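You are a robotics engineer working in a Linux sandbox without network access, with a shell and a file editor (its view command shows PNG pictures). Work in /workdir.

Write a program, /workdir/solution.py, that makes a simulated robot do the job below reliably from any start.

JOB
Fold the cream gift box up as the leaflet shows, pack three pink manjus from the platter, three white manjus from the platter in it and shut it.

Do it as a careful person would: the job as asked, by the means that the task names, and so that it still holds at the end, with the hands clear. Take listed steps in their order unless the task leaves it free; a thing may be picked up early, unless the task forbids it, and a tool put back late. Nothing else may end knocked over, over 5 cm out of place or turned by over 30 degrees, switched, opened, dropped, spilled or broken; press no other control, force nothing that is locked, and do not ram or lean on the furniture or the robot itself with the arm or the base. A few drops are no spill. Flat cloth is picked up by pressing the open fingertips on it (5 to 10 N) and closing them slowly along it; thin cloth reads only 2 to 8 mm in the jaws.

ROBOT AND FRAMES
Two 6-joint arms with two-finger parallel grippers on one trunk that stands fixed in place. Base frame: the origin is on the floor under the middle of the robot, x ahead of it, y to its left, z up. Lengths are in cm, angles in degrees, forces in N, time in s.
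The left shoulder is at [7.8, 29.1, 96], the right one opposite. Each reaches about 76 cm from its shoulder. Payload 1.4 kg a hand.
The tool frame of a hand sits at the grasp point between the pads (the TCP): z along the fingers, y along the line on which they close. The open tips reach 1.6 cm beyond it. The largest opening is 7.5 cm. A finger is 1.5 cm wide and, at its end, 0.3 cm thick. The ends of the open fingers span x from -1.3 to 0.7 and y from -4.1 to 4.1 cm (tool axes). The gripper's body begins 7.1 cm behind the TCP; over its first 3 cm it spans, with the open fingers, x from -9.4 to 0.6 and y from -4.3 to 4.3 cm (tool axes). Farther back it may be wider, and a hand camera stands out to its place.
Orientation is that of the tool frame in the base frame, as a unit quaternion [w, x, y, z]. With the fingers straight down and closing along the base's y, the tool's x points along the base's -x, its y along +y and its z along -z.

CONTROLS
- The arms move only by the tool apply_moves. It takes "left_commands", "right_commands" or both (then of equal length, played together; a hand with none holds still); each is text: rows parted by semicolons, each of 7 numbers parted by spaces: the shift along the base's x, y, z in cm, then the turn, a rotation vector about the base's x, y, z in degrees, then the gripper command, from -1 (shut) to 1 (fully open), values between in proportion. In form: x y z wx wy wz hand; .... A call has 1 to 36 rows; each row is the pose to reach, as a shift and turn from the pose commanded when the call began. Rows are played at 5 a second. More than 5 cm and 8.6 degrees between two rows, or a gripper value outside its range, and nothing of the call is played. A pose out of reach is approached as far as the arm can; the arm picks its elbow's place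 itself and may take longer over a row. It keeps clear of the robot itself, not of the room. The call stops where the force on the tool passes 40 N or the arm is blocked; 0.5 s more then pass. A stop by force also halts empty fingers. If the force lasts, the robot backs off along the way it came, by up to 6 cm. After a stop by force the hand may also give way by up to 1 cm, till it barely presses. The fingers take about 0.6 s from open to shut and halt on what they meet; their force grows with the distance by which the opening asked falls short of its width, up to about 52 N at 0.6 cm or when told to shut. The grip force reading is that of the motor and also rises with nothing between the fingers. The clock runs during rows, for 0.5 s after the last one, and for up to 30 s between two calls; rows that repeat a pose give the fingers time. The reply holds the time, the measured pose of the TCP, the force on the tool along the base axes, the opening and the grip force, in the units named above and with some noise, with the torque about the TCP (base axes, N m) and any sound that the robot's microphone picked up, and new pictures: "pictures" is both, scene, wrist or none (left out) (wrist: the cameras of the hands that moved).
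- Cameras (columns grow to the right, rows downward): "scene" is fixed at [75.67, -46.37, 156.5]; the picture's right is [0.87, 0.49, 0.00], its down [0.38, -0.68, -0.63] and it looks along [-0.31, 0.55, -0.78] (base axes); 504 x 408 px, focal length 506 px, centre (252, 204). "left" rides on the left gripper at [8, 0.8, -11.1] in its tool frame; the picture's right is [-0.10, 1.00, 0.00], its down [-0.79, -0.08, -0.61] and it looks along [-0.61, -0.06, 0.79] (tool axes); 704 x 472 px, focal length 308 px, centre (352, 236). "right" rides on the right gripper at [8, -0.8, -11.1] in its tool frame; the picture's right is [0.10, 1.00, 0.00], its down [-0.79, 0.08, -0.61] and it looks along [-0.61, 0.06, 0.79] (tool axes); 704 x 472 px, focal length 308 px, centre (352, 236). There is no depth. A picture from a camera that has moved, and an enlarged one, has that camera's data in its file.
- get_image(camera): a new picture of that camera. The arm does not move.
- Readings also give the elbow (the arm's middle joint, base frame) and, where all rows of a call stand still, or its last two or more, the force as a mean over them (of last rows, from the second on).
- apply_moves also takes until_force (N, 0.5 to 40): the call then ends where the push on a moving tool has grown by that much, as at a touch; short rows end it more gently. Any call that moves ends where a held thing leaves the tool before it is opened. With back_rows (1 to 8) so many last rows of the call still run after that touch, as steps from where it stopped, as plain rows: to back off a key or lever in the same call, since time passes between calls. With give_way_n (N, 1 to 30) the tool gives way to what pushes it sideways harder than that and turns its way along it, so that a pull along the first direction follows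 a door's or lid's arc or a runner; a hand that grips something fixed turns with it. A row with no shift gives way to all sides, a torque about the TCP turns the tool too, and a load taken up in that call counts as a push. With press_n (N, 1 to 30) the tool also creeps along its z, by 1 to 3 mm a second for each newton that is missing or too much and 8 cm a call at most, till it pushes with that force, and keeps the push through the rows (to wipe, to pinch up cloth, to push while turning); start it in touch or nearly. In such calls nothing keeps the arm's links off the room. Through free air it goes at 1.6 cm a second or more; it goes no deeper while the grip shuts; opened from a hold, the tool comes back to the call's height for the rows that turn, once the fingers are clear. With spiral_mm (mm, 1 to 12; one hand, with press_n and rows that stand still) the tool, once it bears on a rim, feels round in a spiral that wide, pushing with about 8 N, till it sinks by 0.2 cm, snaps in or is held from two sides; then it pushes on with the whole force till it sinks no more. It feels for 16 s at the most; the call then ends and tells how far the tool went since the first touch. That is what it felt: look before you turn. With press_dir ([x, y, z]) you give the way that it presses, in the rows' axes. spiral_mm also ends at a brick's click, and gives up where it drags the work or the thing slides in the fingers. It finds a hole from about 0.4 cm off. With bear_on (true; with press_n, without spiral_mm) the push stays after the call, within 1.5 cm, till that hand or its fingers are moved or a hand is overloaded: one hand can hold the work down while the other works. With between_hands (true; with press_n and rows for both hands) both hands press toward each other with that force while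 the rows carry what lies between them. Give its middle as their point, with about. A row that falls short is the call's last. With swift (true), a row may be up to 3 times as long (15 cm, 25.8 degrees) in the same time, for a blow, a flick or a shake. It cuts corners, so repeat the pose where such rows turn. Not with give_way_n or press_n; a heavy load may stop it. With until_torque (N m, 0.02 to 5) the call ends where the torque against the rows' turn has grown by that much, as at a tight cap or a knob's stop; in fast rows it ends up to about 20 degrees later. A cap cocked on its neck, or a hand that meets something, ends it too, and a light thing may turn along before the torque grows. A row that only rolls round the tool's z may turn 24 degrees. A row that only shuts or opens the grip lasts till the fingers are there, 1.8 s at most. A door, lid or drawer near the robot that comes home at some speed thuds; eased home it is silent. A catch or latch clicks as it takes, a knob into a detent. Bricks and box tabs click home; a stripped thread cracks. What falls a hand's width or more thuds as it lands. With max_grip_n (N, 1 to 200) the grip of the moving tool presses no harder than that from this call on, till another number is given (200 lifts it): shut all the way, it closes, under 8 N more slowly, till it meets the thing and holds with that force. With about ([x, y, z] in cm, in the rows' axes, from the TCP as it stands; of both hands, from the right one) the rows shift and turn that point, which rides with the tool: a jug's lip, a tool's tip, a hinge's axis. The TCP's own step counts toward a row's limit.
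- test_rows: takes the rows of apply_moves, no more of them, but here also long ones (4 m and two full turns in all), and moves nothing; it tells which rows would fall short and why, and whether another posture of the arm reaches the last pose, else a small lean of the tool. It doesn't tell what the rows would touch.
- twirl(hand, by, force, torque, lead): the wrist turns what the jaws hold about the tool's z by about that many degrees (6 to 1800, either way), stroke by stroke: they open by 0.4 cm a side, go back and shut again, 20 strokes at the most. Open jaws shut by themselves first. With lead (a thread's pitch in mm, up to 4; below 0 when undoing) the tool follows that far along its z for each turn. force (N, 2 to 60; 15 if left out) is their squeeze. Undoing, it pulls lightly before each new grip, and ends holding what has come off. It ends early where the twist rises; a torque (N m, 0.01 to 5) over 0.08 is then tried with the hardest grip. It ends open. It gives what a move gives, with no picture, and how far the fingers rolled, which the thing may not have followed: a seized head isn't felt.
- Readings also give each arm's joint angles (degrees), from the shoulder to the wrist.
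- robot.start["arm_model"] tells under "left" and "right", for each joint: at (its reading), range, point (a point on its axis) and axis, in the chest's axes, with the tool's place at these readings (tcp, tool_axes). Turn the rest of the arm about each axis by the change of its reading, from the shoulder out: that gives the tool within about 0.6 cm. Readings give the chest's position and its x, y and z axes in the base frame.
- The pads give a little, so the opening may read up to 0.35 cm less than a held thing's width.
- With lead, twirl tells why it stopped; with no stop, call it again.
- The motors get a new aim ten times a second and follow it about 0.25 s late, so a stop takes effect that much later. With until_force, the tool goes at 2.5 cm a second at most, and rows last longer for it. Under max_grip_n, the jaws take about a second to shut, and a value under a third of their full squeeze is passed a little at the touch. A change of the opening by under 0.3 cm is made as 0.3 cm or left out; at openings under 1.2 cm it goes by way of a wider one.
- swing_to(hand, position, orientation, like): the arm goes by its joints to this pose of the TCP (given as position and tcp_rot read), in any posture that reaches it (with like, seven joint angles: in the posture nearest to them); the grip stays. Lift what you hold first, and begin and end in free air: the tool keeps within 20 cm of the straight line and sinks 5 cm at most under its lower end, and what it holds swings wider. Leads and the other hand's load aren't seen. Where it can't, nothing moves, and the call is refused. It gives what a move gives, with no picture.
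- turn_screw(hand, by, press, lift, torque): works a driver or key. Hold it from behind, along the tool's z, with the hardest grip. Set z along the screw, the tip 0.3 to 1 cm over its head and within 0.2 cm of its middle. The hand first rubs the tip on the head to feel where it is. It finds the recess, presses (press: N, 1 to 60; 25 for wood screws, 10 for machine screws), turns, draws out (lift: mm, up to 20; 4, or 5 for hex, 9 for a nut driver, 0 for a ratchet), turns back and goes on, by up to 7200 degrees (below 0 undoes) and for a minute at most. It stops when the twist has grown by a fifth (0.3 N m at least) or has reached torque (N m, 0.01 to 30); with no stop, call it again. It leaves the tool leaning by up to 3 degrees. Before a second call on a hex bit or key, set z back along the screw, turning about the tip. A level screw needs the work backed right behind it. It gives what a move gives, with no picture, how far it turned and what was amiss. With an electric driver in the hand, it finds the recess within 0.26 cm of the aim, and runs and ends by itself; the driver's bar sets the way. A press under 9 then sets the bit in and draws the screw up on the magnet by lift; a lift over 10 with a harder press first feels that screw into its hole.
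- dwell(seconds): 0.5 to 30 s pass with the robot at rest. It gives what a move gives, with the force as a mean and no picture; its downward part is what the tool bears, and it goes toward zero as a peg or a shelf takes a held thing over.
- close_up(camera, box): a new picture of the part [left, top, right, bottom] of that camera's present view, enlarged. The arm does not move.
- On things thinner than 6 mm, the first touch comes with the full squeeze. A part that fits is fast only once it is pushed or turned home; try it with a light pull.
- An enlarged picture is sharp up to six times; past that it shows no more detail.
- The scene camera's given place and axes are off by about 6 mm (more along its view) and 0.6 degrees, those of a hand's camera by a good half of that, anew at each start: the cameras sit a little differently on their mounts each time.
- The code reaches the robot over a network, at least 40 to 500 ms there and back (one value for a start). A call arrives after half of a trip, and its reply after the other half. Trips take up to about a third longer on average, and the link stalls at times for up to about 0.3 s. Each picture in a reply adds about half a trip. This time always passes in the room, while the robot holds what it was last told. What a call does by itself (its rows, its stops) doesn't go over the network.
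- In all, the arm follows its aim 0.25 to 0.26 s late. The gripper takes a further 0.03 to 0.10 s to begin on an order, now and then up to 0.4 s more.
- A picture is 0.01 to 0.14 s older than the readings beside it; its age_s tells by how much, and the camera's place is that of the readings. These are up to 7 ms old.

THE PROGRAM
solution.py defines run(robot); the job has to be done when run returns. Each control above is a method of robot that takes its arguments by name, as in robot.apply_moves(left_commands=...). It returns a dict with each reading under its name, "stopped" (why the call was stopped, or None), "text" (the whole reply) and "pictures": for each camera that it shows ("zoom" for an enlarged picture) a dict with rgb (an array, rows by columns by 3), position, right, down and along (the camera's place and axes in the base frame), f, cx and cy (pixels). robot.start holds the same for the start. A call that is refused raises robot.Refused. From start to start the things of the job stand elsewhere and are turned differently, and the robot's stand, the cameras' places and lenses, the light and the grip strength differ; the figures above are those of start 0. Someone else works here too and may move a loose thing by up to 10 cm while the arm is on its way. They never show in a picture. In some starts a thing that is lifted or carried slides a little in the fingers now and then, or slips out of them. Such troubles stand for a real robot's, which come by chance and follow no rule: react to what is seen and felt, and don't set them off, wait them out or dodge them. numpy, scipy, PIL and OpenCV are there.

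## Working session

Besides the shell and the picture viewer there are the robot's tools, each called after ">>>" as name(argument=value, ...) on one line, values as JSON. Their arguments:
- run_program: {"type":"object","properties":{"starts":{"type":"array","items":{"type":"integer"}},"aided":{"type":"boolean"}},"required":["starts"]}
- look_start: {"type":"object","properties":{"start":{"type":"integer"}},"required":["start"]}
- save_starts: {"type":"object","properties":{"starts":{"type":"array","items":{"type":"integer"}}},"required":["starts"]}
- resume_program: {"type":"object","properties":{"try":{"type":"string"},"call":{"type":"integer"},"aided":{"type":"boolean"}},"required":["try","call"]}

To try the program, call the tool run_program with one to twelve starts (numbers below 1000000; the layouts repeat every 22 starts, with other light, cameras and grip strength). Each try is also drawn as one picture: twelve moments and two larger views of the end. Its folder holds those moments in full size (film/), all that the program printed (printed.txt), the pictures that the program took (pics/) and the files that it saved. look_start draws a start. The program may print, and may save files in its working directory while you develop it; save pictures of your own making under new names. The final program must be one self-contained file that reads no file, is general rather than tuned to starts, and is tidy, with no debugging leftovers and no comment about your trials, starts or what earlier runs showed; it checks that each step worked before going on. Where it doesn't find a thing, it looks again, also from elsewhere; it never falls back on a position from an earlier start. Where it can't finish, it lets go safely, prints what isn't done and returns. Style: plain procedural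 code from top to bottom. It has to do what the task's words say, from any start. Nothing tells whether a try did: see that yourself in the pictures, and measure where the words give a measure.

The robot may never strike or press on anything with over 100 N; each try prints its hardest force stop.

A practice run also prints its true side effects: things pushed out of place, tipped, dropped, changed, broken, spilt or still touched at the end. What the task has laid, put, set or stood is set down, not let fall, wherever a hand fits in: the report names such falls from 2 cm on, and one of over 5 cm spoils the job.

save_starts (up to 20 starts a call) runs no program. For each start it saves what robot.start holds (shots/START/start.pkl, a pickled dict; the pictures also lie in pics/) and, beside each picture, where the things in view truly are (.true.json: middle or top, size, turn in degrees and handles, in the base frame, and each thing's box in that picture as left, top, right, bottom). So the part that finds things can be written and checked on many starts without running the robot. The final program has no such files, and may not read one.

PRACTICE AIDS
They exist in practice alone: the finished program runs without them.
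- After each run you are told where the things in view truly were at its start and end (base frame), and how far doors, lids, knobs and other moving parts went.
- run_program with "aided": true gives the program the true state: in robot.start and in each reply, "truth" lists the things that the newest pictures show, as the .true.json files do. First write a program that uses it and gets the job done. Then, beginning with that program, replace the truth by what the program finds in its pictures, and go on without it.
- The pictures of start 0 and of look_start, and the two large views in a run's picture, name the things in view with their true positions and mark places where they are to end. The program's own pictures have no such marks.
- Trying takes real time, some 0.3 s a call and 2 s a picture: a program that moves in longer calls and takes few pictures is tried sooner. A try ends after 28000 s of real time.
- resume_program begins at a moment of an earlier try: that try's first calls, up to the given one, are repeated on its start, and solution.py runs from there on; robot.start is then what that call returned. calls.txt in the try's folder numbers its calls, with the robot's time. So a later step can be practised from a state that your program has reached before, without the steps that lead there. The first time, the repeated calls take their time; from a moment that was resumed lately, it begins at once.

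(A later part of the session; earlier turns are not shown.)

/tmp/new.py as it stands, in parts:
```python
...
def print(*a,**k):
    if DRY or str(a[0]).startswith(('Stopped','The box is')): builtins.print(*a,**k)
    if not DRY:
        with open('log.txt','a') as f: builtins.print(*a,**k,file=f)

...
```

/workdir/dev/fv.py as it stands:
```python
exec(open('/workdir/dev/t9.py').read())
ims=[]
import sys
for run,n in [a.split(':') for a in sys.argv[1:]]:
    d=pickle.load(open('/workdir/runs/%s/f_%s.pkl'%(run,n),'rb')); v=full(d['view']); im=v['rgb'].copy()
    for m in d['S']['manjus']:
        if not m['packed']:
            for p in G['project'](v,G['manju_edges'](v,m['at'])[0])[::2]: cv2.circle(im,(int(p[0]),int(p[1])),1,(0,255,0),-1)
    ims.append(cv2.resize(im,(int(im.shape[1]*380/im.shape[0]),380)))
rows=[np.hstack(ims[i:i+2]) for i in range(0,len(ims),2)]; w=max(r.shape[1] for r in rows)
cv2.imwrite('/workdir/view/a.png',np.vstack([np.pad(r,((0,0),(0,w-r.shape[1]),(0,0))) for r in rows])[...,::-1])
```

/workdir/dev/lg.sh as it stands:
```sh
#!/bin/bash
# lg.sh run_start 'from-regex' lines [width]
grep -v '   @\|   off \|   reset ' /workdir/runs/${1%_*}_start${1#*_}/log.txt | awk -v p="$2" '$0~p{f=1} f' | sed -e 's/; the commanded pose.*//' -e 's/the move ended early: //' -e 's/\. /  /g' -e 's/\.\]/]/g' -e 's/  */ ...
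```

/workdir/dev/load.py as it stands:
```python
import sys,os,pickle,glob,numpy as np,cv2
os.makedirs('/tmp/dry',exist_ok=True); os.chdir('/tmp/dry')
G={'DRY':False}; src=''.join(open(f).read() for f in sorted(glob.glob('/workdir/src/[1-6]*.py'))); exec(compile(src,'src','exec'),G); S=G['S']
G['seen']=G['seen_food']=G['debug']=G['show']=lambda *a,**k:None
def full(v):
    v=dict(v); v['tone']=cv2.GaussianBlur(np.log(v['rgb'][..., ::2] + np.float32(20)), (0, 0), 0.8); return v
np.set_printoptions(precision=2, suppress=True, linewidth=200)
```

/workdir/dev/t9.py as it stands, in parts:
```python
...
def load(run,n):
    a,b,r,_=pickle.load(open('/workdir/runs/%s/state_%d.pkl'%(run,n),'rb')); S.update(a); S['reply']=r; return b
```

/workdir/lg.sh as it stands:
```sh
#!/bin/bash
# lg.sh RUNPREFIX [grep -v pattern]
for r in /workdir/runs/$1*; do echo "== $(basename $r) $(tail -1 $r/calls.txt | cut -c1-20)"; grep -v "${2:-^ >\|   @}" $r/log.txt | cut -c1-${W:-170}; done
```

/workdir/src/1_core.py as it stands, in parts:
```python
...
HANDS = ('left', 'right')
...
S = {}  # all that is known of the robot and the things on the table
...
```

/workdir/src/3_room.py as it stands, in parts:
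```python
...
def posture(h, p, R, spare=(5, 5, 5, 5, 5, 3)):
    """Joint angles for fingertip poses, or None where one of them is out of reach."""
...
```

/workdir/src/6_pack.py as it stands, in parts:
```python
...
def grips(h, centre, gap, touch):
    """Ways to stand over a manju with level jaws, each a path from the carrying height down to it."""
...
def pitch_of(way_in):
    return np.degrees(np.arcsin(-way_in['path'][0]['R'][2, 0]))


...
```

View /workdir/runs/097_start57/film.png

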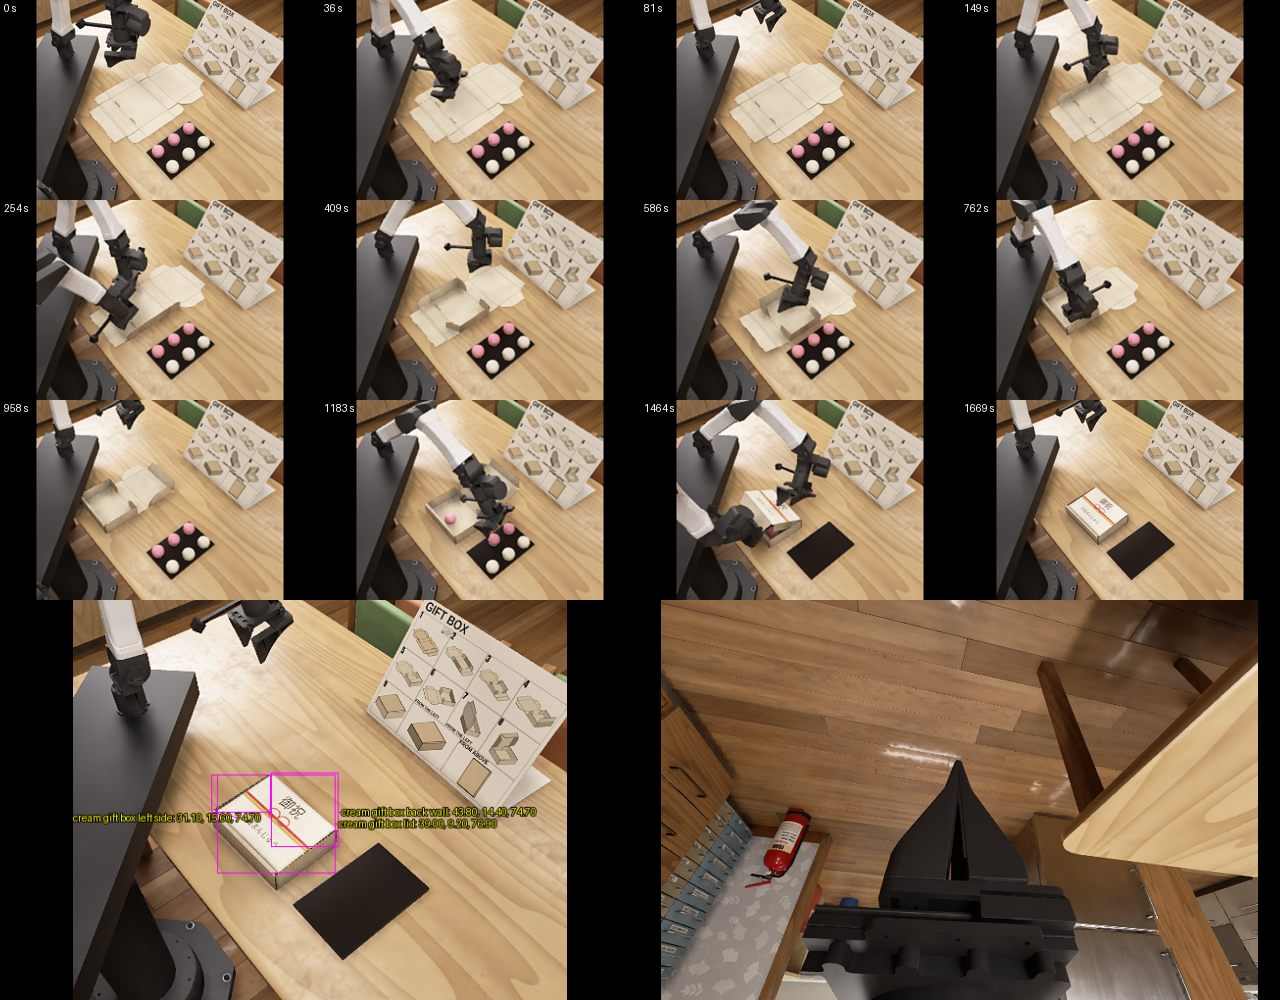

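```bash
cd /workdir; for s in 44 47; do dev/lg.sh 097_$s 'roll the front' 34 130 | grep -v 'roll \|raised' | head -22; echo; done; for s in 44 49; do dev/lg.sh 097_$s 'fold the right wing' 22 170; echo; done
```

```text
[230] close R [-3.8 -6.4 3 ] e[-0 -0 0.1] F[0 -2 11] g2.7 fw=90 wt=14 iw=124 ls=85 box[0.7 0.2]0
[231] close R [-3.8 -6.6 2.5] e[-0 -0 -0.1] F[-1 -3 14] g2.3 lfe=90 wt=22 iw=126 ls=86 box[0.7 0.2]0
[232] pinch R [-3.8 -7.1 2.5] e[0 0.1 0.2] F[-0 3 4] g0.8 wt=55 iw=124 ls=87 box[0.7 0.2]0
[233] tipped R [-4.2 -7.1 2.9] e[-0.4 0.1 0.6] F[-2 -2 2] g0.8 wt=58 iw=121 box[0.7 0.2]0
 # 234 stopped in row 8 (right hand): the arm was blocked
[235] relaxed R [-4.1 -7.1 2.9] e[-0.3 0.1 0.6] F[-1 3 6] g0.8 box[0.7 0.3]0
[236] seat R [-3.9 -7.1 2.2] e[-0.1 0.1 -0.1] F[1 -0 3] g0.9 wt=59 iw=120 box[0.7 0.3]0
[237] pinch R [-3.9 -7.2 2.2] e[-0.1 0.1 -0.1] F[2 1 7] g0.8 box[0.7 0.3]0
[239] eased R [-3.9 -7.1 2.3] e[-0.1 0.2 -0 ] F[-1 1 -0] g0.9 wt=57 iw=121 box[0.7 0.3]0
[240] tipped R [-4.1 -7.2 2.4] e[-0.3 0 0.1] F[-4 -3 6] g0.9 wt=60 iw=120 box[0.8 0.2]0
 # 241 heard: click, click
 # 241 stopped in row 8 (right hand): the arm was blocked
 = [252] look u21.5 v39.1 -45 q0.88 e[-0.1 -0 ] 0 lfe86/90 fw90 wt41/87 iw117
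 > move the box l c0.0 base2.9 p[10 3 7] z[0 0] 
[258] moved L [-1.9 -10.6 3.2] e[-0 -0.5 -0.2] F[1 -1 -1] g0.2 wt=87 iw=92 rfe=90 rs=90 box[-11.6 -12.7]0
 = [261] look u9.2 v26.3 -45 q0.81 e[-0.1 -0 ] 0
 > fold the tuck flap l c0.0 lf7.0 p[6 29 3] z[-0 -0.1] r c0.7 lbe1.2 p[0 18 0] z[-0.1 0.4] ap0.8
[268] up L [6.1 27.1 2 ] e[0.1 -0.4 -0.7] F[0 12 0] g6.6 lf=26 box[0.7 0.2]0
[271] over L [6 24 3.1] e[0 -0.3 0.2] F[-0 3 2] g3.7 lf=109 box[0.7 0.2]0
 = [277] look u9.2 v26.4 -45 q0.81 e[-0.1 -0.1] 0 lf67
 > fold the right wing l c0.0 lf3.4 p[12 19 3] z[-0.1 -0 ] r c2.5 robot0.2 p[-7 19 0] z[-0.1 0.7] ap0.3
Trying to fold the right wing: the left hand is held up

[240] close R [-3.9 -6.3 3.2] e[-0.1 0.1 0.3] F[-1 -1 12] g2.9 wt=11 iw=121 box[0.8 0.4]0
[241] close R [-3.8 -6.5 2.9] e[-0 0.1 0.2] F[-1 -2 14] g2.7 wt=16 iw=123 ls=85 box[0.8 0.4]0
[242] close R [-3.8 -6.7 2.3] e[-0 0 -0] F[-1 -3 20] g2.3 lfe=90 wt=26 iw=125 ls=86 box[0.8 0.4]0
[243] pinch R [-3.7 -7.1 2.4] e[0.1 0.1 0.1] F[1 4 4] g0.8 wt=55 fw=91 iw=124 ls=88 box[0.8 0.4]0
[244] tipped R [-4.2 -7.2 2.7] e[-0.4 0.1 0.4] F[-3 -3 2] g0.8 wt=58 iw=122 box[0.8 0.4]0
 # 245 stopped in row 8 (right hand): the arm was blocked
[246] relaxed R [-4 -7.1 2.8] e[-0.2 0.1 0.5] F[-2 1 4] g0.8 box[0.9 0.4]0
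[247] seat R [-3.8 -7.2 2.1] e[0 0.1 -0.2] F[1 -1 3] g0.9 iw=120 box[0.9 0.4]0
[248] pinch R [-3.8 -7.2 2.1] e[0 0.1 -0.2] F[1 2 6] g0.8 wt=59 box[0.9 0.4]0
[250] eased R [-3.9 -7.1 2.2] e[-0.1 0.2 -0.1] F[-0 1 -0] g0.9 wt=57 iw=121 box[0.9 0.4]0
[251] tipped R [-4.1 -7.2 2.3] e[-0.3 0 -0 ] F[-4 -3 7] g0.9 wt=60 iw=120 box[1 0.4]1
 # 252 stopped in row 8 (right hand): the arm was blocked
[253] relaxed R [-3.9 -7.3 2.3] e[-0.1 -0 0 ] F[-2 3 4] g0.9 wt=70 iw=110 box[1.1 0.4]1
[254] seat R [-3.6 -7.2 1.8] e[0.2 0 -0.5] F[1 1 1] g0.9 wt=65 iw=115 box[1.1 0.4]1
[255] pinch R [-3.5 -7.3 1.7] e[0.3 -0.1 -0.6] F[2 1 4] g0.8 box[1.1 0.4]1
[257] eased R [-3.7 -7.3 1.8] e[0.1 -0 -0.5] F[1 0 0] g0.9 wt=61 iw=119 box[1.1 0.4]1
[258] tipped R [-3.8 -7.4 2 ] e[0 -0.1 -0.3] F[-4 -4 8] g0.9 wt=62 box[1.2 0.2]1
 # 259 heard: click, click
 # 259 stopped in row 9 (right hand): the arm was blocked
 = [270] look u22.3 v38.9 -43 q0.86 e[ 0 -0] 0 lfe86/90 fw90 wt44/82 iw117
 > move the box l c0.0 base2.9 p[10 3 7] z[0 0] 
[276] moved L [-3.1 -9.9 3.2] e[-0.1 -0.1 -0.2] F[2 -0 -2] g0.2 wt=82 fw=90 iw=97 rfe=90 rs=90 box[-12.7 -11.9]-2

 > fold the right wing l c0.0 lf3.4 p[12 19 3] z[-0.1 -0 ] r c2.5 robot0.2 p[-7 19 0] z[-0.1 0.7] ap0.3
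Trying to fold the right wing: the left hand is held up
 = [294] look u7.9 v26.3 -46 q0.83 e[-0.1 -0 ] -0 rlw-0
 > move the box l c0.0 base2.9 p[10 3 7] z[0 0] 
[300] moved L [11.7 2.6 3.1] e[-0 -0.2 -0.3] F[-2 1 0] g0.2 box[ 2.1 -0.1]1
 = [303] look u9.3 v26.1 -45 q0.82 e[-0.1 -0.1] 0
 > fold the right wing l c0.3 lf3.3 p[12 19 3] z[-0.1 -0 ] r c1.6 robot0.0 p[-7 15 0] z[-0 0.6] ap1.2
[311] up L [9.2 19.3 2.5] e[-0.8 0.3 -0.2] F[12 1 3] g6.6 ls=89 lf=64 rlw=35 box[1 0.4]1
[314] over L [4.6 18.9 1.4] e[-1 -0.1 -0.3] F[3 -0 3] g3.8 rlw=159 box[1 0.4]1
 = [321] look u9.6 v26.5 -44 q0.82 e[-0.1 -0 ] -0 rlw99/95
 > fold the left wing l c0.0 lf2.8 p[-12 21 3] z[0.1 0 ] r c1.4 rlw2.0 p[2 20 0] z[-0.1 0.6] ap1.9
[328] up L [-9.7 20.7 2.6] e[0.3 -0.3 -0.1] F[-11 -1 1] g6.6 llw=32 rlw=95 box[0.7 0.2]-0
[331] over L [-5.3 21.1 1.5] e[0.3 0.1 -0.2] F[-3 -0 5] g3.8 llw=153 box[0.7 0.2]-0
 = [337] look u9.5 v26.8 -44 q0.83 e[-0.1 0 ] -0 llw91
 > move the box l c0.0 base2.9 p[10 3 7] z[0 0] 
[343] moved L [20.7 7.7 3.1] e[-0.1 0 -0.3] F[-4 0 -0] g0.2 box[11.1 5.3]-1
 = [346] look u19.8 v32.2 -45 q0.86 e[-0.1 -0.1] -0
 > crease the back wall l c0.2 llw1.4 p[-10 -1 8] z[0 0.2] 
 = [357] look u19.1 v32.2 -45 q0.83 e[-0.1 -0.1] -0 bw25
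 > pack r c0.1 manjus1.6 p[24 -3 7] z[0.1 0.2] r c0.1 iw1.8 p[0 -3 7] z[-0 0.2] r c3.0 manjus3.6 p[24 -3 7] z[0.1 0.2] 
 food 361 right [0.2] [6]
[364] down R [24 -3 1.2] e[-0.4 -0.1 -0.2] F[-1 -0 0] g7.1 llw=91 rbe=90 box[0.7 0.1]-0

 > fold the right wing l c0.0 lf3.2 p[12 19 3] z[-0.1 0 ] r c2.5 robot0.9 p[-4 19 0] z[-0 0.7] ap1.5
Trying to fold the right wing: the left hand is held up
 = [278] look u8.5 v26.3 -45 q0.79 e[-0 -0.2] 1 rlw2
 > fold the right wing l c0.4 lf3.4 p[12 19 3] z[-0.1 0 ] r c2.4 robot1.2 p[-7 17 0] z[-0.3 0.7] ap1.1
 # 286 stopped in row 36 (right hand): the arm was blocked (hand on something outside)
Trying to fold the right wing: stopped in row 36 (right hand): the arm was blocked (hand on something outside)
 = [298] look u8.8 v25.7 -45 q0.77 e[-0 -0.2] 1 rlw76
 > move the box l c0.0 base2.9 p[10 3 7] z[0 0] 
[304] moved L [10.8 3 3.1] e[-0.1 -0.2 -0.3] F[-1 -0 -0] g0.2 rlw=74 box[1.5 1.5]-0
 = [307] look u9.2 v26.0 -45 q0.77 e[-0.1 -0.2] 0
 > fold the right wing l c1.0 lf3.7 p[10 19 6] z[-0.1 -0 ] r c1.7 robot2.0 p[-7 15 0] z[-0.2 0.5] ap1.2
[316] over L [4.5 18.7 0.6] e[-0.8 -0.3 -0.6] F[1 -1 7] g3.7 ls=89 lf=67 rlw=172 box[1 1.3]0
 = [323] look u9.2 v25.9 -45 q0.78 e[-0 -0.3] 1 rlw107/103
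 > fold the left wing l c0.0 lf3.2 p[-12 19 3] z[0.1 0 ] r c1.4 rlw0.6 p[4 19 0] z[-0.1 0.6] ap1.9
[330] up L [-9.4 18.7 2.8] e[0.6 -0.3 0.1] F[-10 -1 0] g6.6 llw=34 rlw=103 box[1.1 1.2]1
[333] over L [-5.3 19 1.4] e[0.2 0 -0.3] F[-2 -2 6] g3.8 llw=152 box[1.1 1.2]0
 = [339] look u9.2 v25.9 -45 q0.83 e[-0 -0.3] 0 llw91
 > move the box l c0.0 base2.9 p[10 3 7] z[0 0] 
[345] moved L [21 8.9 3.3] e[0.1 -0.2 -0.1] F[-4 -1 0] g0.2 box[11.6 7.4]0
 = [348] look u19.8 v31.9 -45 q0.84 e[ 0 -0.1] 0
 > crease the back wall l c0.0 robot1.3 p[-10 -2 7] z[0 0.4] 
 = [359] look u19.2 v32.0 -45 q0.82 e[-0.1 -0.1] 0 bw25
```

```bash
cd /workdir; dev/lg.sh 097_54 '> pack' 50 190
```

```text
 > pack r c0.1 manjus1.6 p[26 -2 7] z[0.1 0.2] r c0.1 iw1.7 p[0 -3 7] z[-0 0.2] r c3.2 manjus3.7 p[26 -2 7] z[0.1 0.2] 
 food 377 right [0.1] [5]
[380] down R [25.9 -2 1.4] e[-0.1 0 -0 ] F[-0 1 1] g7.0 llw=95 rbe=90 box[-0.6 -0.5]0
[381] grip R [25.8 -2.2 0.9] e[-0.2 -0.2 -0.5] F[-1 -1 1] g4.5 box[-0.6 -0.5]0
[388] set R [0.2 -3 0.8] e[0 -0.3 -0.1] F[0 0 1] g4.5 ls=91 box[-0.6 -0.5]0
 = [392] look u19.0 v32.1 -45 q0.73 e[-0 -0.2] 0
 > pack r c0.3 manjus1.9 p[26 6 7] z[0.1 0.4] r c0.3 ls0.2 p[-6 -3 7] z[-0.1 0.4] r c4.1 manjus3.5 p[26 6 7] z[0.1 0.4] 
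 food 396 right [0.2] [6]
[401] down R [25.8 6.4 1.7] e[0 -0 0.1] F[0 -1 0] g7.0 bw=24 box[-0.6 -0.5]0
[402] grip R [25.7 6.2 1.2] e[-0 -0.2 -0.3] F[0 -1 0] g4.4 box[-0.6 -0.5]0
[408] set R [-6 -2.9 0.7] e[0.2 -0.4 -0.4] F[-1 -1 0] g4.4 lbe=90 box[-0.6 -0.5]0
 = [412] look u18.7 v32.0 -46 q0.73 e[-0 -0.1] 1
 > pack l c0.5 rs0.6 p[26 14 7] z[0.6 0.2] l c0.9 manjus0.3 p[6 -3 7] z[0.4 -0.5] l c3.3 manjus3.5 p[26 14 7] z[0.6 0.2] 
 food 416 left [0.5] [5]
[418] down L [26.9 14 1.1] e[0.3 -0.3 -0.5] F[2 -0 2] g7.0 box[-0.6 -0.5]1
[419] grip L [26.6 14.3 1.2] e[-0 -0 -0.3] F[-4 -2 1] g0.0 box[-0.6 -0.5]1
Trying to pack a pink manju: the manju is not in the jaws
 # 422 stopped in row 4 (left hand): the arm was blocked
While withdrawing: stopped in row 4 (left hand): the arm was blocked
 = [428] look u18.7 v32.0 -46 q0.74 e[-0 -0.2] 1
 > pack l c0.6 rs1.5 p[28 14 7] z[0.7 0.2] l c0.9 manjus0.3 p[6 -3 7] z[0.4 -0.5] l c3.6 rlw3.0 p[28 14 7] z[0.7 0.2] 
 food 432 left [0.3] [5]
[436] down L [28.5 14.6 1.8] e[-0.3 -0.1 -0.9] F[4 1 -1] g7.0 box[-0.6 -0.5]1
[437] grip L [28.8 14.6 2.3] e[0 -0.1 -0.5] F[2 0 -1] g0.0 box[-0.6 -0.5]1
Trying to pack a pink manju: the manju is not in the jaws
While withdrawing: the left hand cannot reach [62.9 0.6 82.6]
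While withdrawing: the left hand cannot reach [62.9 0.6 82.6]
 # 442 stopped in row 26 (left hand): the arm was blocked
While withdrawing: stopped in row 26 (left hand): the arm was blocked
 = [444] look u19.1 v33.4 -47 q0.21 e[-3.6 2.4] 33 lbe86/90 bw26/20 lf66/59
 = [446] look u14.8 v32.7 -15 q0.77 e[-0 -0.1] 1 bw19 lf61
 > move the box l c0.0 base2.9 p[10 3 7] z[0 0] 
[452] moved L [14.6 -5.1 3.6] e[0.2 0.7 0.2] F[-4 2 0] g0.2 bw=20 rs=89 box[ 3 -2.9]-30
 = [456] look u19.4 v32.2 -45 q0.80 e[-0.1 -0.2] -0
 > pack l c0.7 rs1.3 p[28 14 7] z[0.7 0.2] l c0.8 iw0.3 p[6 -3 7] z[0.6 -0.3] l c3.7 rbe3.4 p[28 14 7] z[0.7 0.2] 
 food 460 left [] []
Trying to pack a pink manju: the hand does not see the manju at its place
 = [466] look u19.4 v32.2 -45 q0.82 e[-0.1 -0.2] -0
 > pack l c0.8 rs1.3 p[28 14 7] z[0.7 0.2] l c0.9 rs0.4 p[6 -3 7] z[0.3 -0.5] l c3.8 manjus3.5 p[28 14 7] z[0.7 0.2] 
 food 470 left [0.4] [4]
[475] down L [28.4 13.7 1.8] e[0.1 0 0.1] F[4 1 -1] g7.0 l=-2 lf=59 box[-0.6 -0.5]-0
[476] grip L [28.6 13.6 1.7] e[0.2 -0 -0.1] F[-2 -1 1] g4.4 box[-0.6 -0.5]-0
[481] set L [6.2 -3.4 1.6] e[-0.2 -0.2 -0.2] F[0 -0 0] g4.4 box[-0.6 -0.5]-0
 = [485] look u19.4 v32.2 -45 q0.79 e[-0.1 -0.2] -0
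 > pack r c0.2 manjus3.1 p[31 0 7] z[0.2 0.3] r c0.2 rbe1.7 p[-0 3 7] z[-0 0.3] r c3.9 manjus3.6 p[31 0 7] z[0.2 0.3] 
 food 489 right [0.3] [5]
[491] down R [31 0.4 1.5] e[-0.2 0.1 0 ] F[-0 1 1] g7.0 box[-0.6 -0.5]-0
[492] grip R [30.8 0.2 1 ] e[-0.5 -0.1 -0.5] F[-1 -1 1] g4.5 box[-0.6 -0.5]-0
[498] set R [0 3.3 0.6] e[-0.1 -0.3 -0.2] F[-0 0 1] g4.5 box[-0.6 -0.5]-0
 = [502] look u19.4 v32.2 -45 q0.79 e[-0.1 -0.2] -0
```

```bash
cd /workdir; grep -h '^   #' runs/0[789]*/log.txt | grep -o 'stopped in row [0-9]* ([a-z ]*): [^;]*' | sed -e 's/row [0-9]*//' | cut -c1-110 | sort | uniq -c | sort -rn | head; grep -l 'something outside' runs/*/log.txt; sed -n '284,288p' runs/097_start49/calls.txt | cut -c1-300; ls runs/097_start49 | head -30 | tr '\n' ' '
```

```text
     93 stopped in  (right hand): the arm was blocked
     63 stopped in  (right hand): the held thing left the tool
     54 stopped in  (right hand): the arm was blocked (hand on something outside)
      7 stopped in  (left hand): the arm was blocked
      4 stopped in  (right hand): the force on the tool passed its limit at 40 N (the readings are from after the stop
      3 stopped in  (right hand): the force on the tool passed its limit at 42 N (the readings are from after the stop
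      2 stopped in  (left hand): the held thing left the tool
      1 stopped in  (right hand): the force on the tool passed its limit at 83 N (the readings are from after the stop
      1 stopped in  (right hand): the force on the tool passed its limit at 43 N (the readings are from after the stop
      1 stopped in  (right hand): the arm was blocked (forearm on the other arm)
runs/073_start2/log.txt
runs/075_start20/log.txt
runs/080_start20/log.txt
runs/080_start7/log.txt
runs/081_start7/log.txt
runs/082_start29/log.txt
runs/082_start31/log.txt
runs/083_start31/log.txt
runs/085_start31/log.txt
runs/086_start31/log.txt
runs/091_start31/log.txt
runs/097_start49/log.txt
284 798.6 s apply_moves
285 802.6 s apply_moves
286 811.0 s apply_moves
287 812.6 s apply_moves
288 813.4 s apply_moves
cal_41.pkl calls.txt f_360.pkl f_363.pkl f_377.pkl f_380.pkl f_395.pkl f_398.pkl f_411.pkl f_414.pkl f_427.pkl f_430.pkl f_444.pkl f_447.pkl f_463.pkl f_506.pkl f_6.pkl film film.png log.txt pics printed.txt solution.py state_104.pkl state_121.pkl state_138.pkl state_147.pkl state_164.pkl state_177.pkl state_195.pkl 
```

```bash
cd /workdir; for d in runs/091_start* runs/082_start*; do echo "$d $(grep -c 'wing: \|flap: \|side: ' $d/log.txt) $(grep -c tipped $d/log.txt)"; done | tr '\n' ';'; echo; dev/lg.sh 091_31 'fold the right wing' 8 200; for s in 50 51; do dev/lg.sh 097_$s 'fold the left side' 22 170; done
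```

```text
runs/091_start22 1 6;runs/091_start23 1 1;runs/091_start24 0 1;runs/091_start26 0 1;runs/091_start31 7 1;runs/091_start36 2 1;runs/091_start37 0 2;runs/091_start38 1 1;runs/091_start39 0 0;runs/091_start41 4 1;runs/091_start42 3 1;runs/091_start43 2 1;runs/082_start25 1 1;runs/082_start27 0 1;runs/082_start28 0 0;runs/082_start29 2 1;runs/082_start30 0 1;runs/082_start31 7 2;runs/082_start32 3 1;runs/082_start33 1 1;runs/082_start34 0 1;runs/082_start35 2 2;runs/082_start40 0 0;runs/082_start43 1 1;
 > fold the right wing l c0.0 lf3.5 p[12 19 3] z[-0.1 -0 ] r c2.5 robot0.3 p[-4 19 0] z[-0 0.7] ap0.7
 # 322 stopped in row 15 (right hand): the arm was blocked (hand on something outside)
Trying to fold the right wing: stopped in row 15 (right hand): the arm was blocked (hand on something outside)
 = [334] look u8.4 v25.4 -44 q0.81 e[ 0 -0.3] 0 rlw0
 > fold the right wing l c0.5 lf3.5 p[12 19 3] z[-0.1 -0 ] r c2.5 robot0.5 p[-7 19 0] z[-0.2 0.7] ap0.1
 # 342 stopped in row 17 (right hand): the arm was blocked (hand on something outside)
Trying to fold the right wing: stopped in row 17 (right hand): the arm was blocked (hand on something outside)
 = [354] look u8.9 v24.3 -43 q0.83 e[ 0 -0.3] 0 rlw-0
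 > fold the left side l c0.8 robot2.7 p[-13 6 3] z[0.1 -0 ] r c0.9 base6.8 p[6 5 0] z[-0.1 0.4] ap2.7
Trying to raise a side: the left hand is held up
 = [69] look u9.8 v37.4 -52 q0.98 e[-0.1 -0 ] -1 rs0 ls10
 > fold the left side l c1.3 robot2.7 p[-13 6 4] z[0.2 -0 ] r c1.2 manjus5.4 p[6 5 0] z[-0.3 0.3] ap2.1
[77] over L [-5.5 5.9 2.4] e[-0.2 -0.1 0.1] F[-5 -2 10] g3.8 ls=138 lbe=-7 box[0.6 0.3]-1
 = [83] look u9.8 v37.6 -52 q0.92 e[-0 -0.1] -0 rs-0 ls83
 > move the box l c0.0 lbe1.5 p[-11 3 7] z[0 0] 
[89] moved L [-8.3 0.2 3.4] e[0.1 -0.2 0.1] F[-0 1 -1] g0.2 ls=89 lbe=-1 lfe=-1 box[ 2.7 -1.1]6
 = [92] look u11.7 v36.1 -45 q0.92 e[-0.1 -0.1] 0
 > fold the right side r c1.3 manjus1.9 p[13 -4 3] z[-0.1 0.1] l c0.9 ls0.2 p[-3 -2 0] z[0.3 -0.2] ap-0.0
Trying to fold the right side: the right hand is held up
 = [107] look u10.4 v36.9 -45 q0.89 e[-0.1 0 ] -0 rs1
 > move the box l c0.0 lbe1.5 p[-11 3 7] z[0 0] 
[113] moved L [-8.8 1.9 3.3] e[0.1 -0.2 -0.1] F[-2 -0 0] g0.2 box[ 1.9 -0.7]-0
 = [116] look u11.7 v36.0 -45 q0.88 e[-0.1 -0 ] -0
 > fold the right side r c1.0 manjus1.6 p[13 -6 3] z[-0.1 -0 ] l c1.0 ls0.0 p[-3 -5 0] z[0.3 -0.2] ap-0.2
[123] up R [11.1 -6.2 2.2] e[-0 -0.2 -1 ] F[12 2 0] g6.6 rs=23 ls=81 box[0.6 0.2]-0
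[126] over R [5.5 -6.1 2.6] e[0.1 -0.1 0.2] F[4 1 7] g3.9 rs=138 rfe=-6 box[0.6 0.2]-0
 = [132] look u11.7 v36.1 -45 q0.88 e[-0.1 -0 ] -0 rs83 ls80
 > move the box l c0.0 lbe1.5 p[-11 3 7] z[0 0] 
[138] moved L [-6.1 2.2 3.1] e[-0.3 -0.3 -0.2] F[-1 0 0] g0.2 ls=90 box[ 4.6 -0.4]-0
 = [141] look u15.6 v35.5 -45 q0.86 e[-0.1 -0.1] -0 ls83
 > fold the left side l c0.5 robot1.4 p[-13 6 3] z[0.1 -0 ] r c0.6 robot5.3 p[6 5 0] z[-0.1 0.4] ap1.3
Trying to raise a side: the left hand is held up
 = [66] look u9.1 v36.9 -45 q0.99 e[0 0] 0 rs-0 ls3
 > fold the left side l c0.8 robot1.2 p[-13 6 3] z[0.1 0 ] r c0.7 robot5.4 p[6 5 0] z[-0.1 0.4] ap1.8
[73] up L [-10.4 6.2 3.3] e[0.7 0.2 0.1] F[-9 -0 -0] g6.6 ls=39 box[0.7 0.8]0
[76] over L [-5.3 6.4 2.5] e[0.1 0.4 0.2] F[-5 -0 9] g3.8 ls=139 lbe=-8 box[0.7 0.8]0
 = [82] look u9.1 v36.9 -46 q0.94 e[0 0] 1 rs-0 ls83
 > move the box l c0.0 lbe1.5 p[-11 3 7] z[0 0] 
[88] moved L [-7.7 1.8 3.2] e[0 -0.2 -0.2] F[-1 0 -0] g0.2 ls=89 lbe=-1 lfe=-1 box[ 3.1 -0.2]1
 = [91] look u11.6 v35.9 -45 q0.95 e[0 0.1] 0
 > fold the right side r c2.0 manjus1.7 p[13 0 3] z[-0.1 0.2] l c0.6 ls0.1 p[-6 -0 0] z[0.2 0.1] ap0.2
Trying to fold the right side: the right hand is held up
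 = [106] look u11.6 v35.9 -45 q0.96 e[0.1 0 ] 0 rs0 ls72
 > fold the right side l c1.1 manjus1.6 p[13 -0 3] z[-0.1 0 ] r c0.9 robot1.0 p[-3 -2 0] z[0.1 0.5] ap0.8
[113] up L [10.6 0 3.1] e[-0.5 0 -0 ] F[10 -1 2] g6.5 ls=73 rs=37 box[0.7 0.8]0
[116] over L [5.4 0.1 2.5] e[0.1 0.1 0.1] F[5 1 7] g3.8 rs=138 rfe=-7 rbe=-7 box[0.7 0.8]0
 = [123] look u11.6 v35.9 -45 q0.92 e[0.1 0 ] 0 rs83
 > move the box l c0.0 lbe1.6 p[-11 3 7] z[0 0] 
[129] moved L [-6.3 2.4 3.1] e[-0.1 -0.1 -0.1] F[-2 -1 0] g0.2 ls=89 box[4.5 0.6]0
 = [132] look u15.4 v35.6 -45 q0.93 e[0.1 0 ] 0 ls83
 > fold the left back ear l c0.0 bw2.6 p[-11 11 7] z[0.1 0 ] r c0.8 rfe3.1 p[6 -10 0] z[-0 0.4] ap3.5
[140] pinch L [-10.3 10.6 2.7] e[0.2 -0.4 -0.2] F[0 1 2] g0.2 ls=83 lbe=-0 rfe=-1 box[0.7 0.9]0
```

```bash
cd /workdir; python3 dev/fv.py 097_start54:416 097_start54:432 097_start54:460 097_start54:470 2>&1 | tail -3; sed -n '412,446p' runs/097_start54/calls.txt | tr '\n' ';'; grep -n 'off \|reset ' runs/097_start54/log.txt | tail -8; sed -n '/^def sight_manju/,/^def [a-z_]*(.*/p' src/4_see.py
```

```text
412 1109.2 s close_up;413 1111.0 s close_up;414 1117.7 s apply_moves;415 1118.8 s apply_moves;416 1118.9 s get_image;417 1120.4 s apply_moves;418 1121.7 s apply_moves;419 1128.3 s apply_moves;420 1131.0 s apply_moves;421 1132.2 s apply_moves;422 1134.0 s apply_moves;423 1135.6 s apply_moves;424 1136.7 s apply_moves;425 1142.2 s apply_moves;426 1143.0 s swing_to;427 1143.8 s swing_to;428 1143.9 s close_up;429 1145.6 s close_up;430 1152.2 s apply_moves;431 1153.4 s apply_moves;432 1153.5 s get_image;433 1154.9 s apply_moves;434 1155.9 s apply_moves;435 1156.9 s apply_moves;436 1158.4 s apply_moves;437 1165.0 s apply_moves;438 1167.4 s apply_moves;439 1168.6 s apply_moves;440 1169.5 s apply_moves;441 1171.1 s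 apply_moves;442 1177.4 s apply_moves;443 1178.2 s swing_to;444 1178.2 s close_up;445 1179.9 s get_image;446 1181.0 s close_up;143:   off left [-0.46  0.22 -1.43]
144:   reset left [ 0.19  0.06 -0.49]
145:   off right [-0.02 -0.02  0.  ]
146:   reset right [-0.06  0.01 -0.05]
158:   off right [0. 0. 0.]
159:   reset right [0. 0. 0.]
165:   off left [-0.55 -0.67 -0.67]
166:   reset left [ 0.1  -0.13 -0.11]
def sight_manju(h, manju):
    """Where the hand that stands over a manju sees it. If the card hides it, a second look from afar has to show it unmoved."""
    view = hand_view(h)
    view['free'][:] = 1
    found = find_manjus(view, manju['at'], 2.0, shaded=True)
    seen_food(view, found, h)  #D
    if found and found[0]['colour'] == manju['colour'] and np.linalg.norm(found[0]['at'] - manju['at']) < 1.3:
        return found[0]['at']
    if np.linalg.norm(manju.get('missed', 0) - manju['at']) < 0.6:
        return manju['at']
    manju['missed'] = manju['at']
    raise Trouble('the hand does not see the manju at its place')


# ---------------------------------------------------------------- finding the things and calibrating
FINGERTIPS = np.array([[0.58, -3.96, 1.58], [0.58, 3.96, 1.58]])
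STANCES = [(10, 0, 0, 0), (30, 20, 45, -4), (45, 0, 0, 3), (30, -20, -45, 0), (20, 10, -10, 5),
           (38, -10, 20, -3), (15, -15, 30, 2), (25, 15, -30, -2)]


def fit_camera(view, box, doubt=1.0, tries=1):
```

View /workdir/view/a.png

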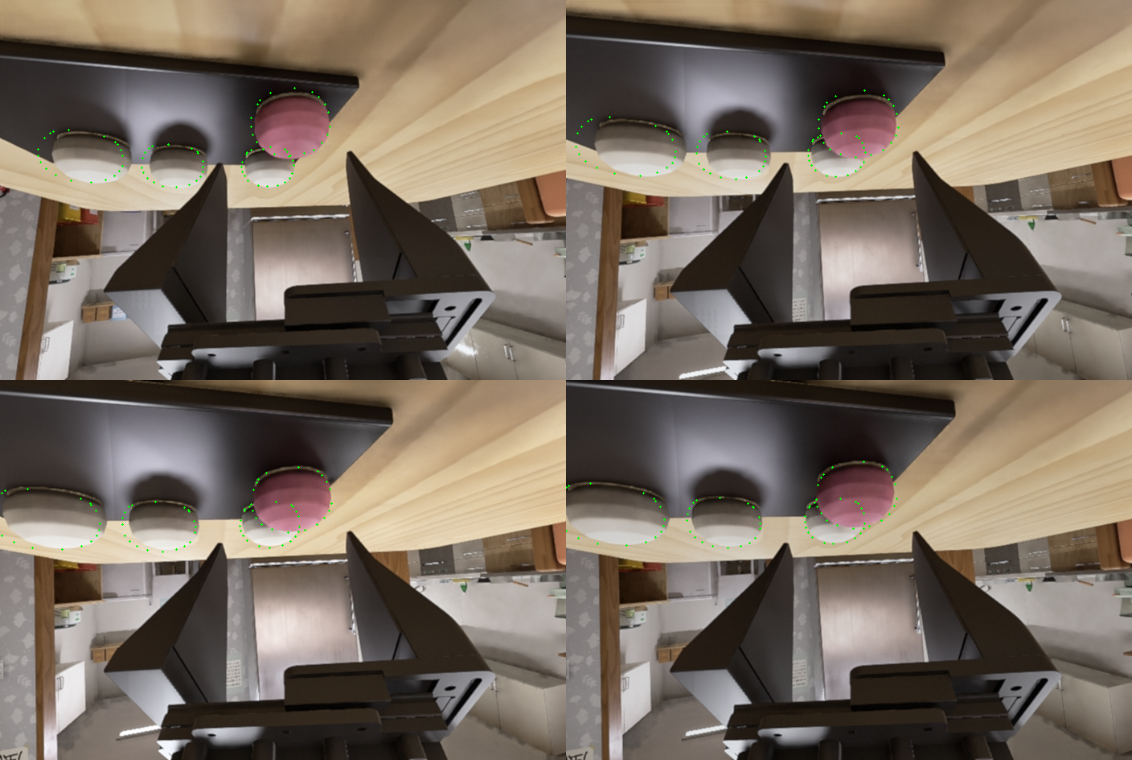

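```bash
cd /workdir; cat dev/t9.py; cat > /tmp/q.py <<'EOF'
import pickle,glob,numpy as np
np.set_printoptions(precision=2,suppress=True)
for f in sorted(glob.glob('/workdir/runs/097_start54/f_4*.pkl')):
    d=pickle.load(open(f,'rb')); o,B=d['S']['box']
    if int(f[-7:-4])<480:
        print(f[-7:-4],d['h'],[ (x['centre'],x.get('yaw')) for x in d['M'] if 'pink' in x['name'] and x['centre'][0]>55], d['e0'], [m['at'] for m in d['S']['manjus'] if m['colour']=='pink' and not m['packed']])
EOF
python3 /tmp/q.py; head -3 runs/097_start54/log.txt | cut -c1-200; grep -n 'cal\b\|calib' runs/097_start54/log.txt | head; sed -n '378,384p;472,478p' runs/097_start54/calls.txt | tr '\n' ';'; grep -h 'not in the jaws' runs/0[89]*/log.txt | wc -l;  grep -c 'not in the jaws' runs/0[89]*/log.txt | grep -v ':0'
```

```text
exec(open('/workdir/dev/load.py').read())
def load(run,n):
    a,b,r,_=pickle.load(open('/workdir/runs/%s/state_%d.pkl'%(run,n),'rb')); S.update(a); S['reply']=r; return b
413 None [([63.1, 0.9, 74.2], -45.0)] [-0.76  0.26  0.  ] [array([63.83,  0.7 , 74.2 ])]
416 left [([63.1, 0.9, 74.2], -45.0)] [-0.76  0.26  0.  ] [array([63.83,  0.7 , 74.2 ])]
429 None [([64.6, -0.3, 74.2], -37.0)] [-0.76  0.26  0.  ] [array([63.83,  0.7 , 74.2 ])]
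432 left [([64.6, -0.3, 74.2], -37.0)] [-0.76  0.26  0.  ] [array([65.28, -0.5 , 74.2 ])]
447 None [([65.3, -0.8, 74.2], -33.0)] [-0.76  0.26  0.  ] [array([65.28, -0.5 , 74.2 ])]
457 None [([65.3, -0.8, 74.2], -33.0)] [-0.76  0.26  0.  ] [array([65.95, -1.  , 74.2 ])]
460 left [([65.3, -0.8, 74.2], -33.0)] [-0.76  0.26  0.  ] [array([65.96, -1.  , 74.2 ])]
467 None [([65.3, -0.8, 74.2], -33.0)] [-0.76  0.26  0.  ] [array([65.96, -1.  , 74.2 ])]
470 left [([65.3, -0.8, 74.2], -33.0)] [-0.76  0.26  0.  ] [array([65.96, -1.  , 74.2 ])]
   food 6  [0.8 0.9 0.9 0.8 0.9 0.8] [8. 8. 8. 7. 7. 7.]
   calibrated 0.57 0.99 [0.97 0.93 0.25 1.   0.99 0.29 0.97 1.   0.99 0.96 0.97 0.97]
 = [51] look u17.2 v39.6 -50 q0.99 e[0. 0.] 0
2:   calibrated 0.57 0.99 [0.97 0.93 0.25 1.   0.99 0.29 0.97 1.   0.99 0.96 0.97 0.97]
378 1041.6 s apply_moves;379 1042.5 s apply_moves;380 1043.9 s apply_moves;381 1048.1 s apply_moves;382 1053.1 s apply_moves;383 1053.1 s close_up;384 1055.2 s apply_moves;472 1237.8 s apply_moves;473 1238.9 s apply_moves;474 1239.9 s apply_moves;475 1241.2 s apply_moves;476 1245.4 s apply_moves;477 1251.0 s apply_moves;478 1251.1 s close_up;3
runs/082_start32/log.txt:1
runs/097_start54/log.txt:2
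```

```bash
cd /workdir; cat > /tmp/q.py <<'EOF'
exec(open('/workdir/dev/t9.py').read())
print(S['arm']['left']['range'] if 'arm' in S else '')
for n in (412,428,466):
    load('097_start54',n); print(n,S['arm']['left']['range'].tolist() if n==412 else '', S['cal']['left'][:6])
    m=[m for m in S['manjus'] if m['colour']=='pink' and not m['packed']][0]
    S['manjus']=[k for k in S['manjus'] if k is not m]
    for h in HANDS:
        for a in grips(h,m['at'],7.0,('table','platter'))[:4]:
            P=a['path']; q=posture(h,np.array([w['p'] for w in P]),np.array([w['R'] for w in P]))
            print(' ',h,'c%.2f'%a['cost'],a['why'][1],'%.1f'%a['why'][0],'pitch %.0f'%pitch_of(a),q[0].round(),q[-1].round())
EOF
python3 /tmp/q.py
```

```text
Traceback (most recent call last):
  File "/tmp/q.py", line 4, in <module>
    load('097_start54',n); print(n,S['arm']['left']['range'].tolist() if n==412 else '', S['cal']['left'][:6])
    ~~~~^^^^^^^^^^^^^^^^^
  File "<string>", line 3, in load
FileNotFoundError: [Errno 2] No such file or directory: '/workdir/runs/097_start54/state_412.pkl'
```

```bash
cd /workdir; ls runs/097_start54/state_4*; sed -i 's/(412,428,466)/(413,429,467)/; s/n==412/n==413/' /tmp/q.py; python3 /tmp/q.py
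```

```text
runs/097_start54/state_413.pkl
runs/097_start54/state_429.pkl
runs/097_start54/state_447.pkl
runs/097_start54/state_457.pkl
runs/097_start54/state_467.pkl
runs/097_start54/state_486.pkl

413 [[-148.0, -88.0, 2.0, -88.0, 2.0, -118.0], [173.0, 118.0, 175.0, 88.0, 178.0, 118.0]] [ 0.14 -0.58  0.   -4.4  -0.71  2.73]Traceback (most recent call last):
  File "/tmp/q.py", line 7, in <module>
    for h in HANDS:
             ^^^^^
NameError: name 'HANDS' is not defined
```

```bash
cd /workdir; cat dev/load.py; python3 - <<'EOF'
s=open('/tmp/q.py').read().replace("exec(open('/workdir/dev/t9.py').read())","exec(open('/workdir/dev/t9.py').read()); globals().update({k:v for k,v in G.items() if not k.startswith('__')})")
open('/tmp/q.py','w').write(s)
EOF
python3 /tmp/q.py
```

```text
import sys,os,pickle,glob,numpy as np,cv2
os.makedirs('/tmp/dry',exist_ok=True); os.chdir('/tmp/dry')
G={'DRY':False}; src=''.join(open(f).read() for f in sorted(glob.glob('/workdir/src/[1-6]*.py'))); exec(compile(src,'src','exec'),G); S=G['S']
G['seen']=G['seen_food']=G['debug']=G['show']=lambda *a,**k:None
def full(v):
    v=dict(v); v['tone']=cv2.GaussianBlur(np.log(v['rgb'][..., ::2] + np.float32(20)), (0, 0), 0.8); return v
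np.set_printoptions(precision=2, suppress=True, linewidth=200)

413 [[-148.0, -88.0, 2.0, -88.0, 2.0, -118.0], [173.0, 118.0, 175.0, 88.0, 178.0, 118.0]] [ 0.14 -0.58  0.   -4.4  -0.71  2.73]
  left c0.66 rs 0.8 pitch 45 [ 29.  70.  44.  26. 103.  10.] [ 29.  76.  45.  19. 103.  10.]
  left c0.50 rs 0.6 pitch 40 [27. 78. 27. 40. 91. -3.] [27. 81. 32. 31. 91. -3.]
  left c0.76 manjus 2.8 pitch 45 [ 31.  79.  25.  40. 115.  23.] [ 31.  83.  29.  32. 115.  23.]
  left c0.81 table 2.2 pitch 49 [ 32.  72.  42.  27. 117.  22.] [ 32.  78.  43.  20. 117.  22.]
  right c0.50 manjus 1.9 pitch 40 [28. 74. 33. 34. 90.  1.] [28. 79. 37. 26. 90.  1.]
  right c0.56 manjus 1.9 pitch 45 [28. 67. 51. 19. 90.  1.] [28. 73. 52. 11. 90.  1.]
  right c0.61 platter 1.8 pitch 49 [28. 64. 60.  9. 90.  1.] [28. 70. 60.  2. 90.  1.]
  right c0.65 platter 1.1 pitch 52 [28. 62. 65.  2. 90.  1.] [28. 69. 65. -5. 90.  1.]
429  [ 0.14 -0.58  0.   -4.4  -0.71  2.73]
  left c0.56 rs 1.5 pitch 45 [27. 78. 29. 32. 91. -3.] [27. 83. 32. 25. 91. -3.]
  left c0.61 rs 1.3 pitch 49 [27. 71. 45. 19. 91. -3.] [27. 77. 45. 12. 91. -3.]
  left c0.65 rs 1.2 pitch 52 [27. 68. 53. 11. 91. -3.] [27. 75. 52.  4. 91. -3.]
  left c0.71 manjus 1.8 pitch 49 [ 30.  73.  40.  23. 104.   9.] [ 30.  79.  41.  16. 104.   9.]
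  right c0.81 manjus 1.3 pitch 49 [ 32.  74.  38.  27. 116.  26.] [ 32.  79.  39.  19. 116.  26.]
  right c0.85 manjus 1.3 pitch 52 [ 32.  70.  46.  19. 117.  25.] [ 33.  77.  47.  12. 118.  25.]
  right c0.66 manjus 0.5 pitch 45 [ 29.  72.  40.  25. 102.  13.] [ 29.  77.  42.  18. 102.  13.]
  right c0.71 manjus 0.5 pitch 49 [ 30.  67.  52.  15. 103.  13.] [ 30.  74.  52.   8. 103.  13.]
467  [ 0.14 -0.58  0.   -4.4  -0.71  2.73]
  left c0.61 rs 1.3 pitch 49 [27. 75. 37. 23. 91. -3.] [27. 81. 38. 16. 91. -3.]
  left c0.65 rs 1.2 pitch 52 [27. 71. 47. 14. 91. -3.] [27. 78. 46.  8. 91. -3.]
  left c0.71 manjus 1.1 pitch 49 [ 30.  78.  30.  28. 104.   9.] [ 30.  84.  31.  21. 104.   9.]
  left c0.71 rlw 0.8 pitch 49 [ 24.  78.  30.  28.  77. -15.] [ 24.  84.  32.  21.  77. -15.]
  right c0.81 manjus 0.6 pitch 49 [ 31.  76.  34.  29. 116.  26.] [ 31.  81.  35.  22. 116.  26.]
  right c0.85 manjus 0.6 pitch 52 [ 32.  72.  43.  20. 117.  25.] [ 32.  78.  44.  13. 117.  25.]
  right c0.66 manjus -0.2 pitch 45 [ 29.  74.  37.  27. 102.  13.] [ 29.  79.  39.  20. 102.  13.]
  right c0.71 manjus -0.3 pitch 49 [ 29.  69.  49.  16. 103.  13.] [ 29.  75.  50.   9. 103.  13.]
```

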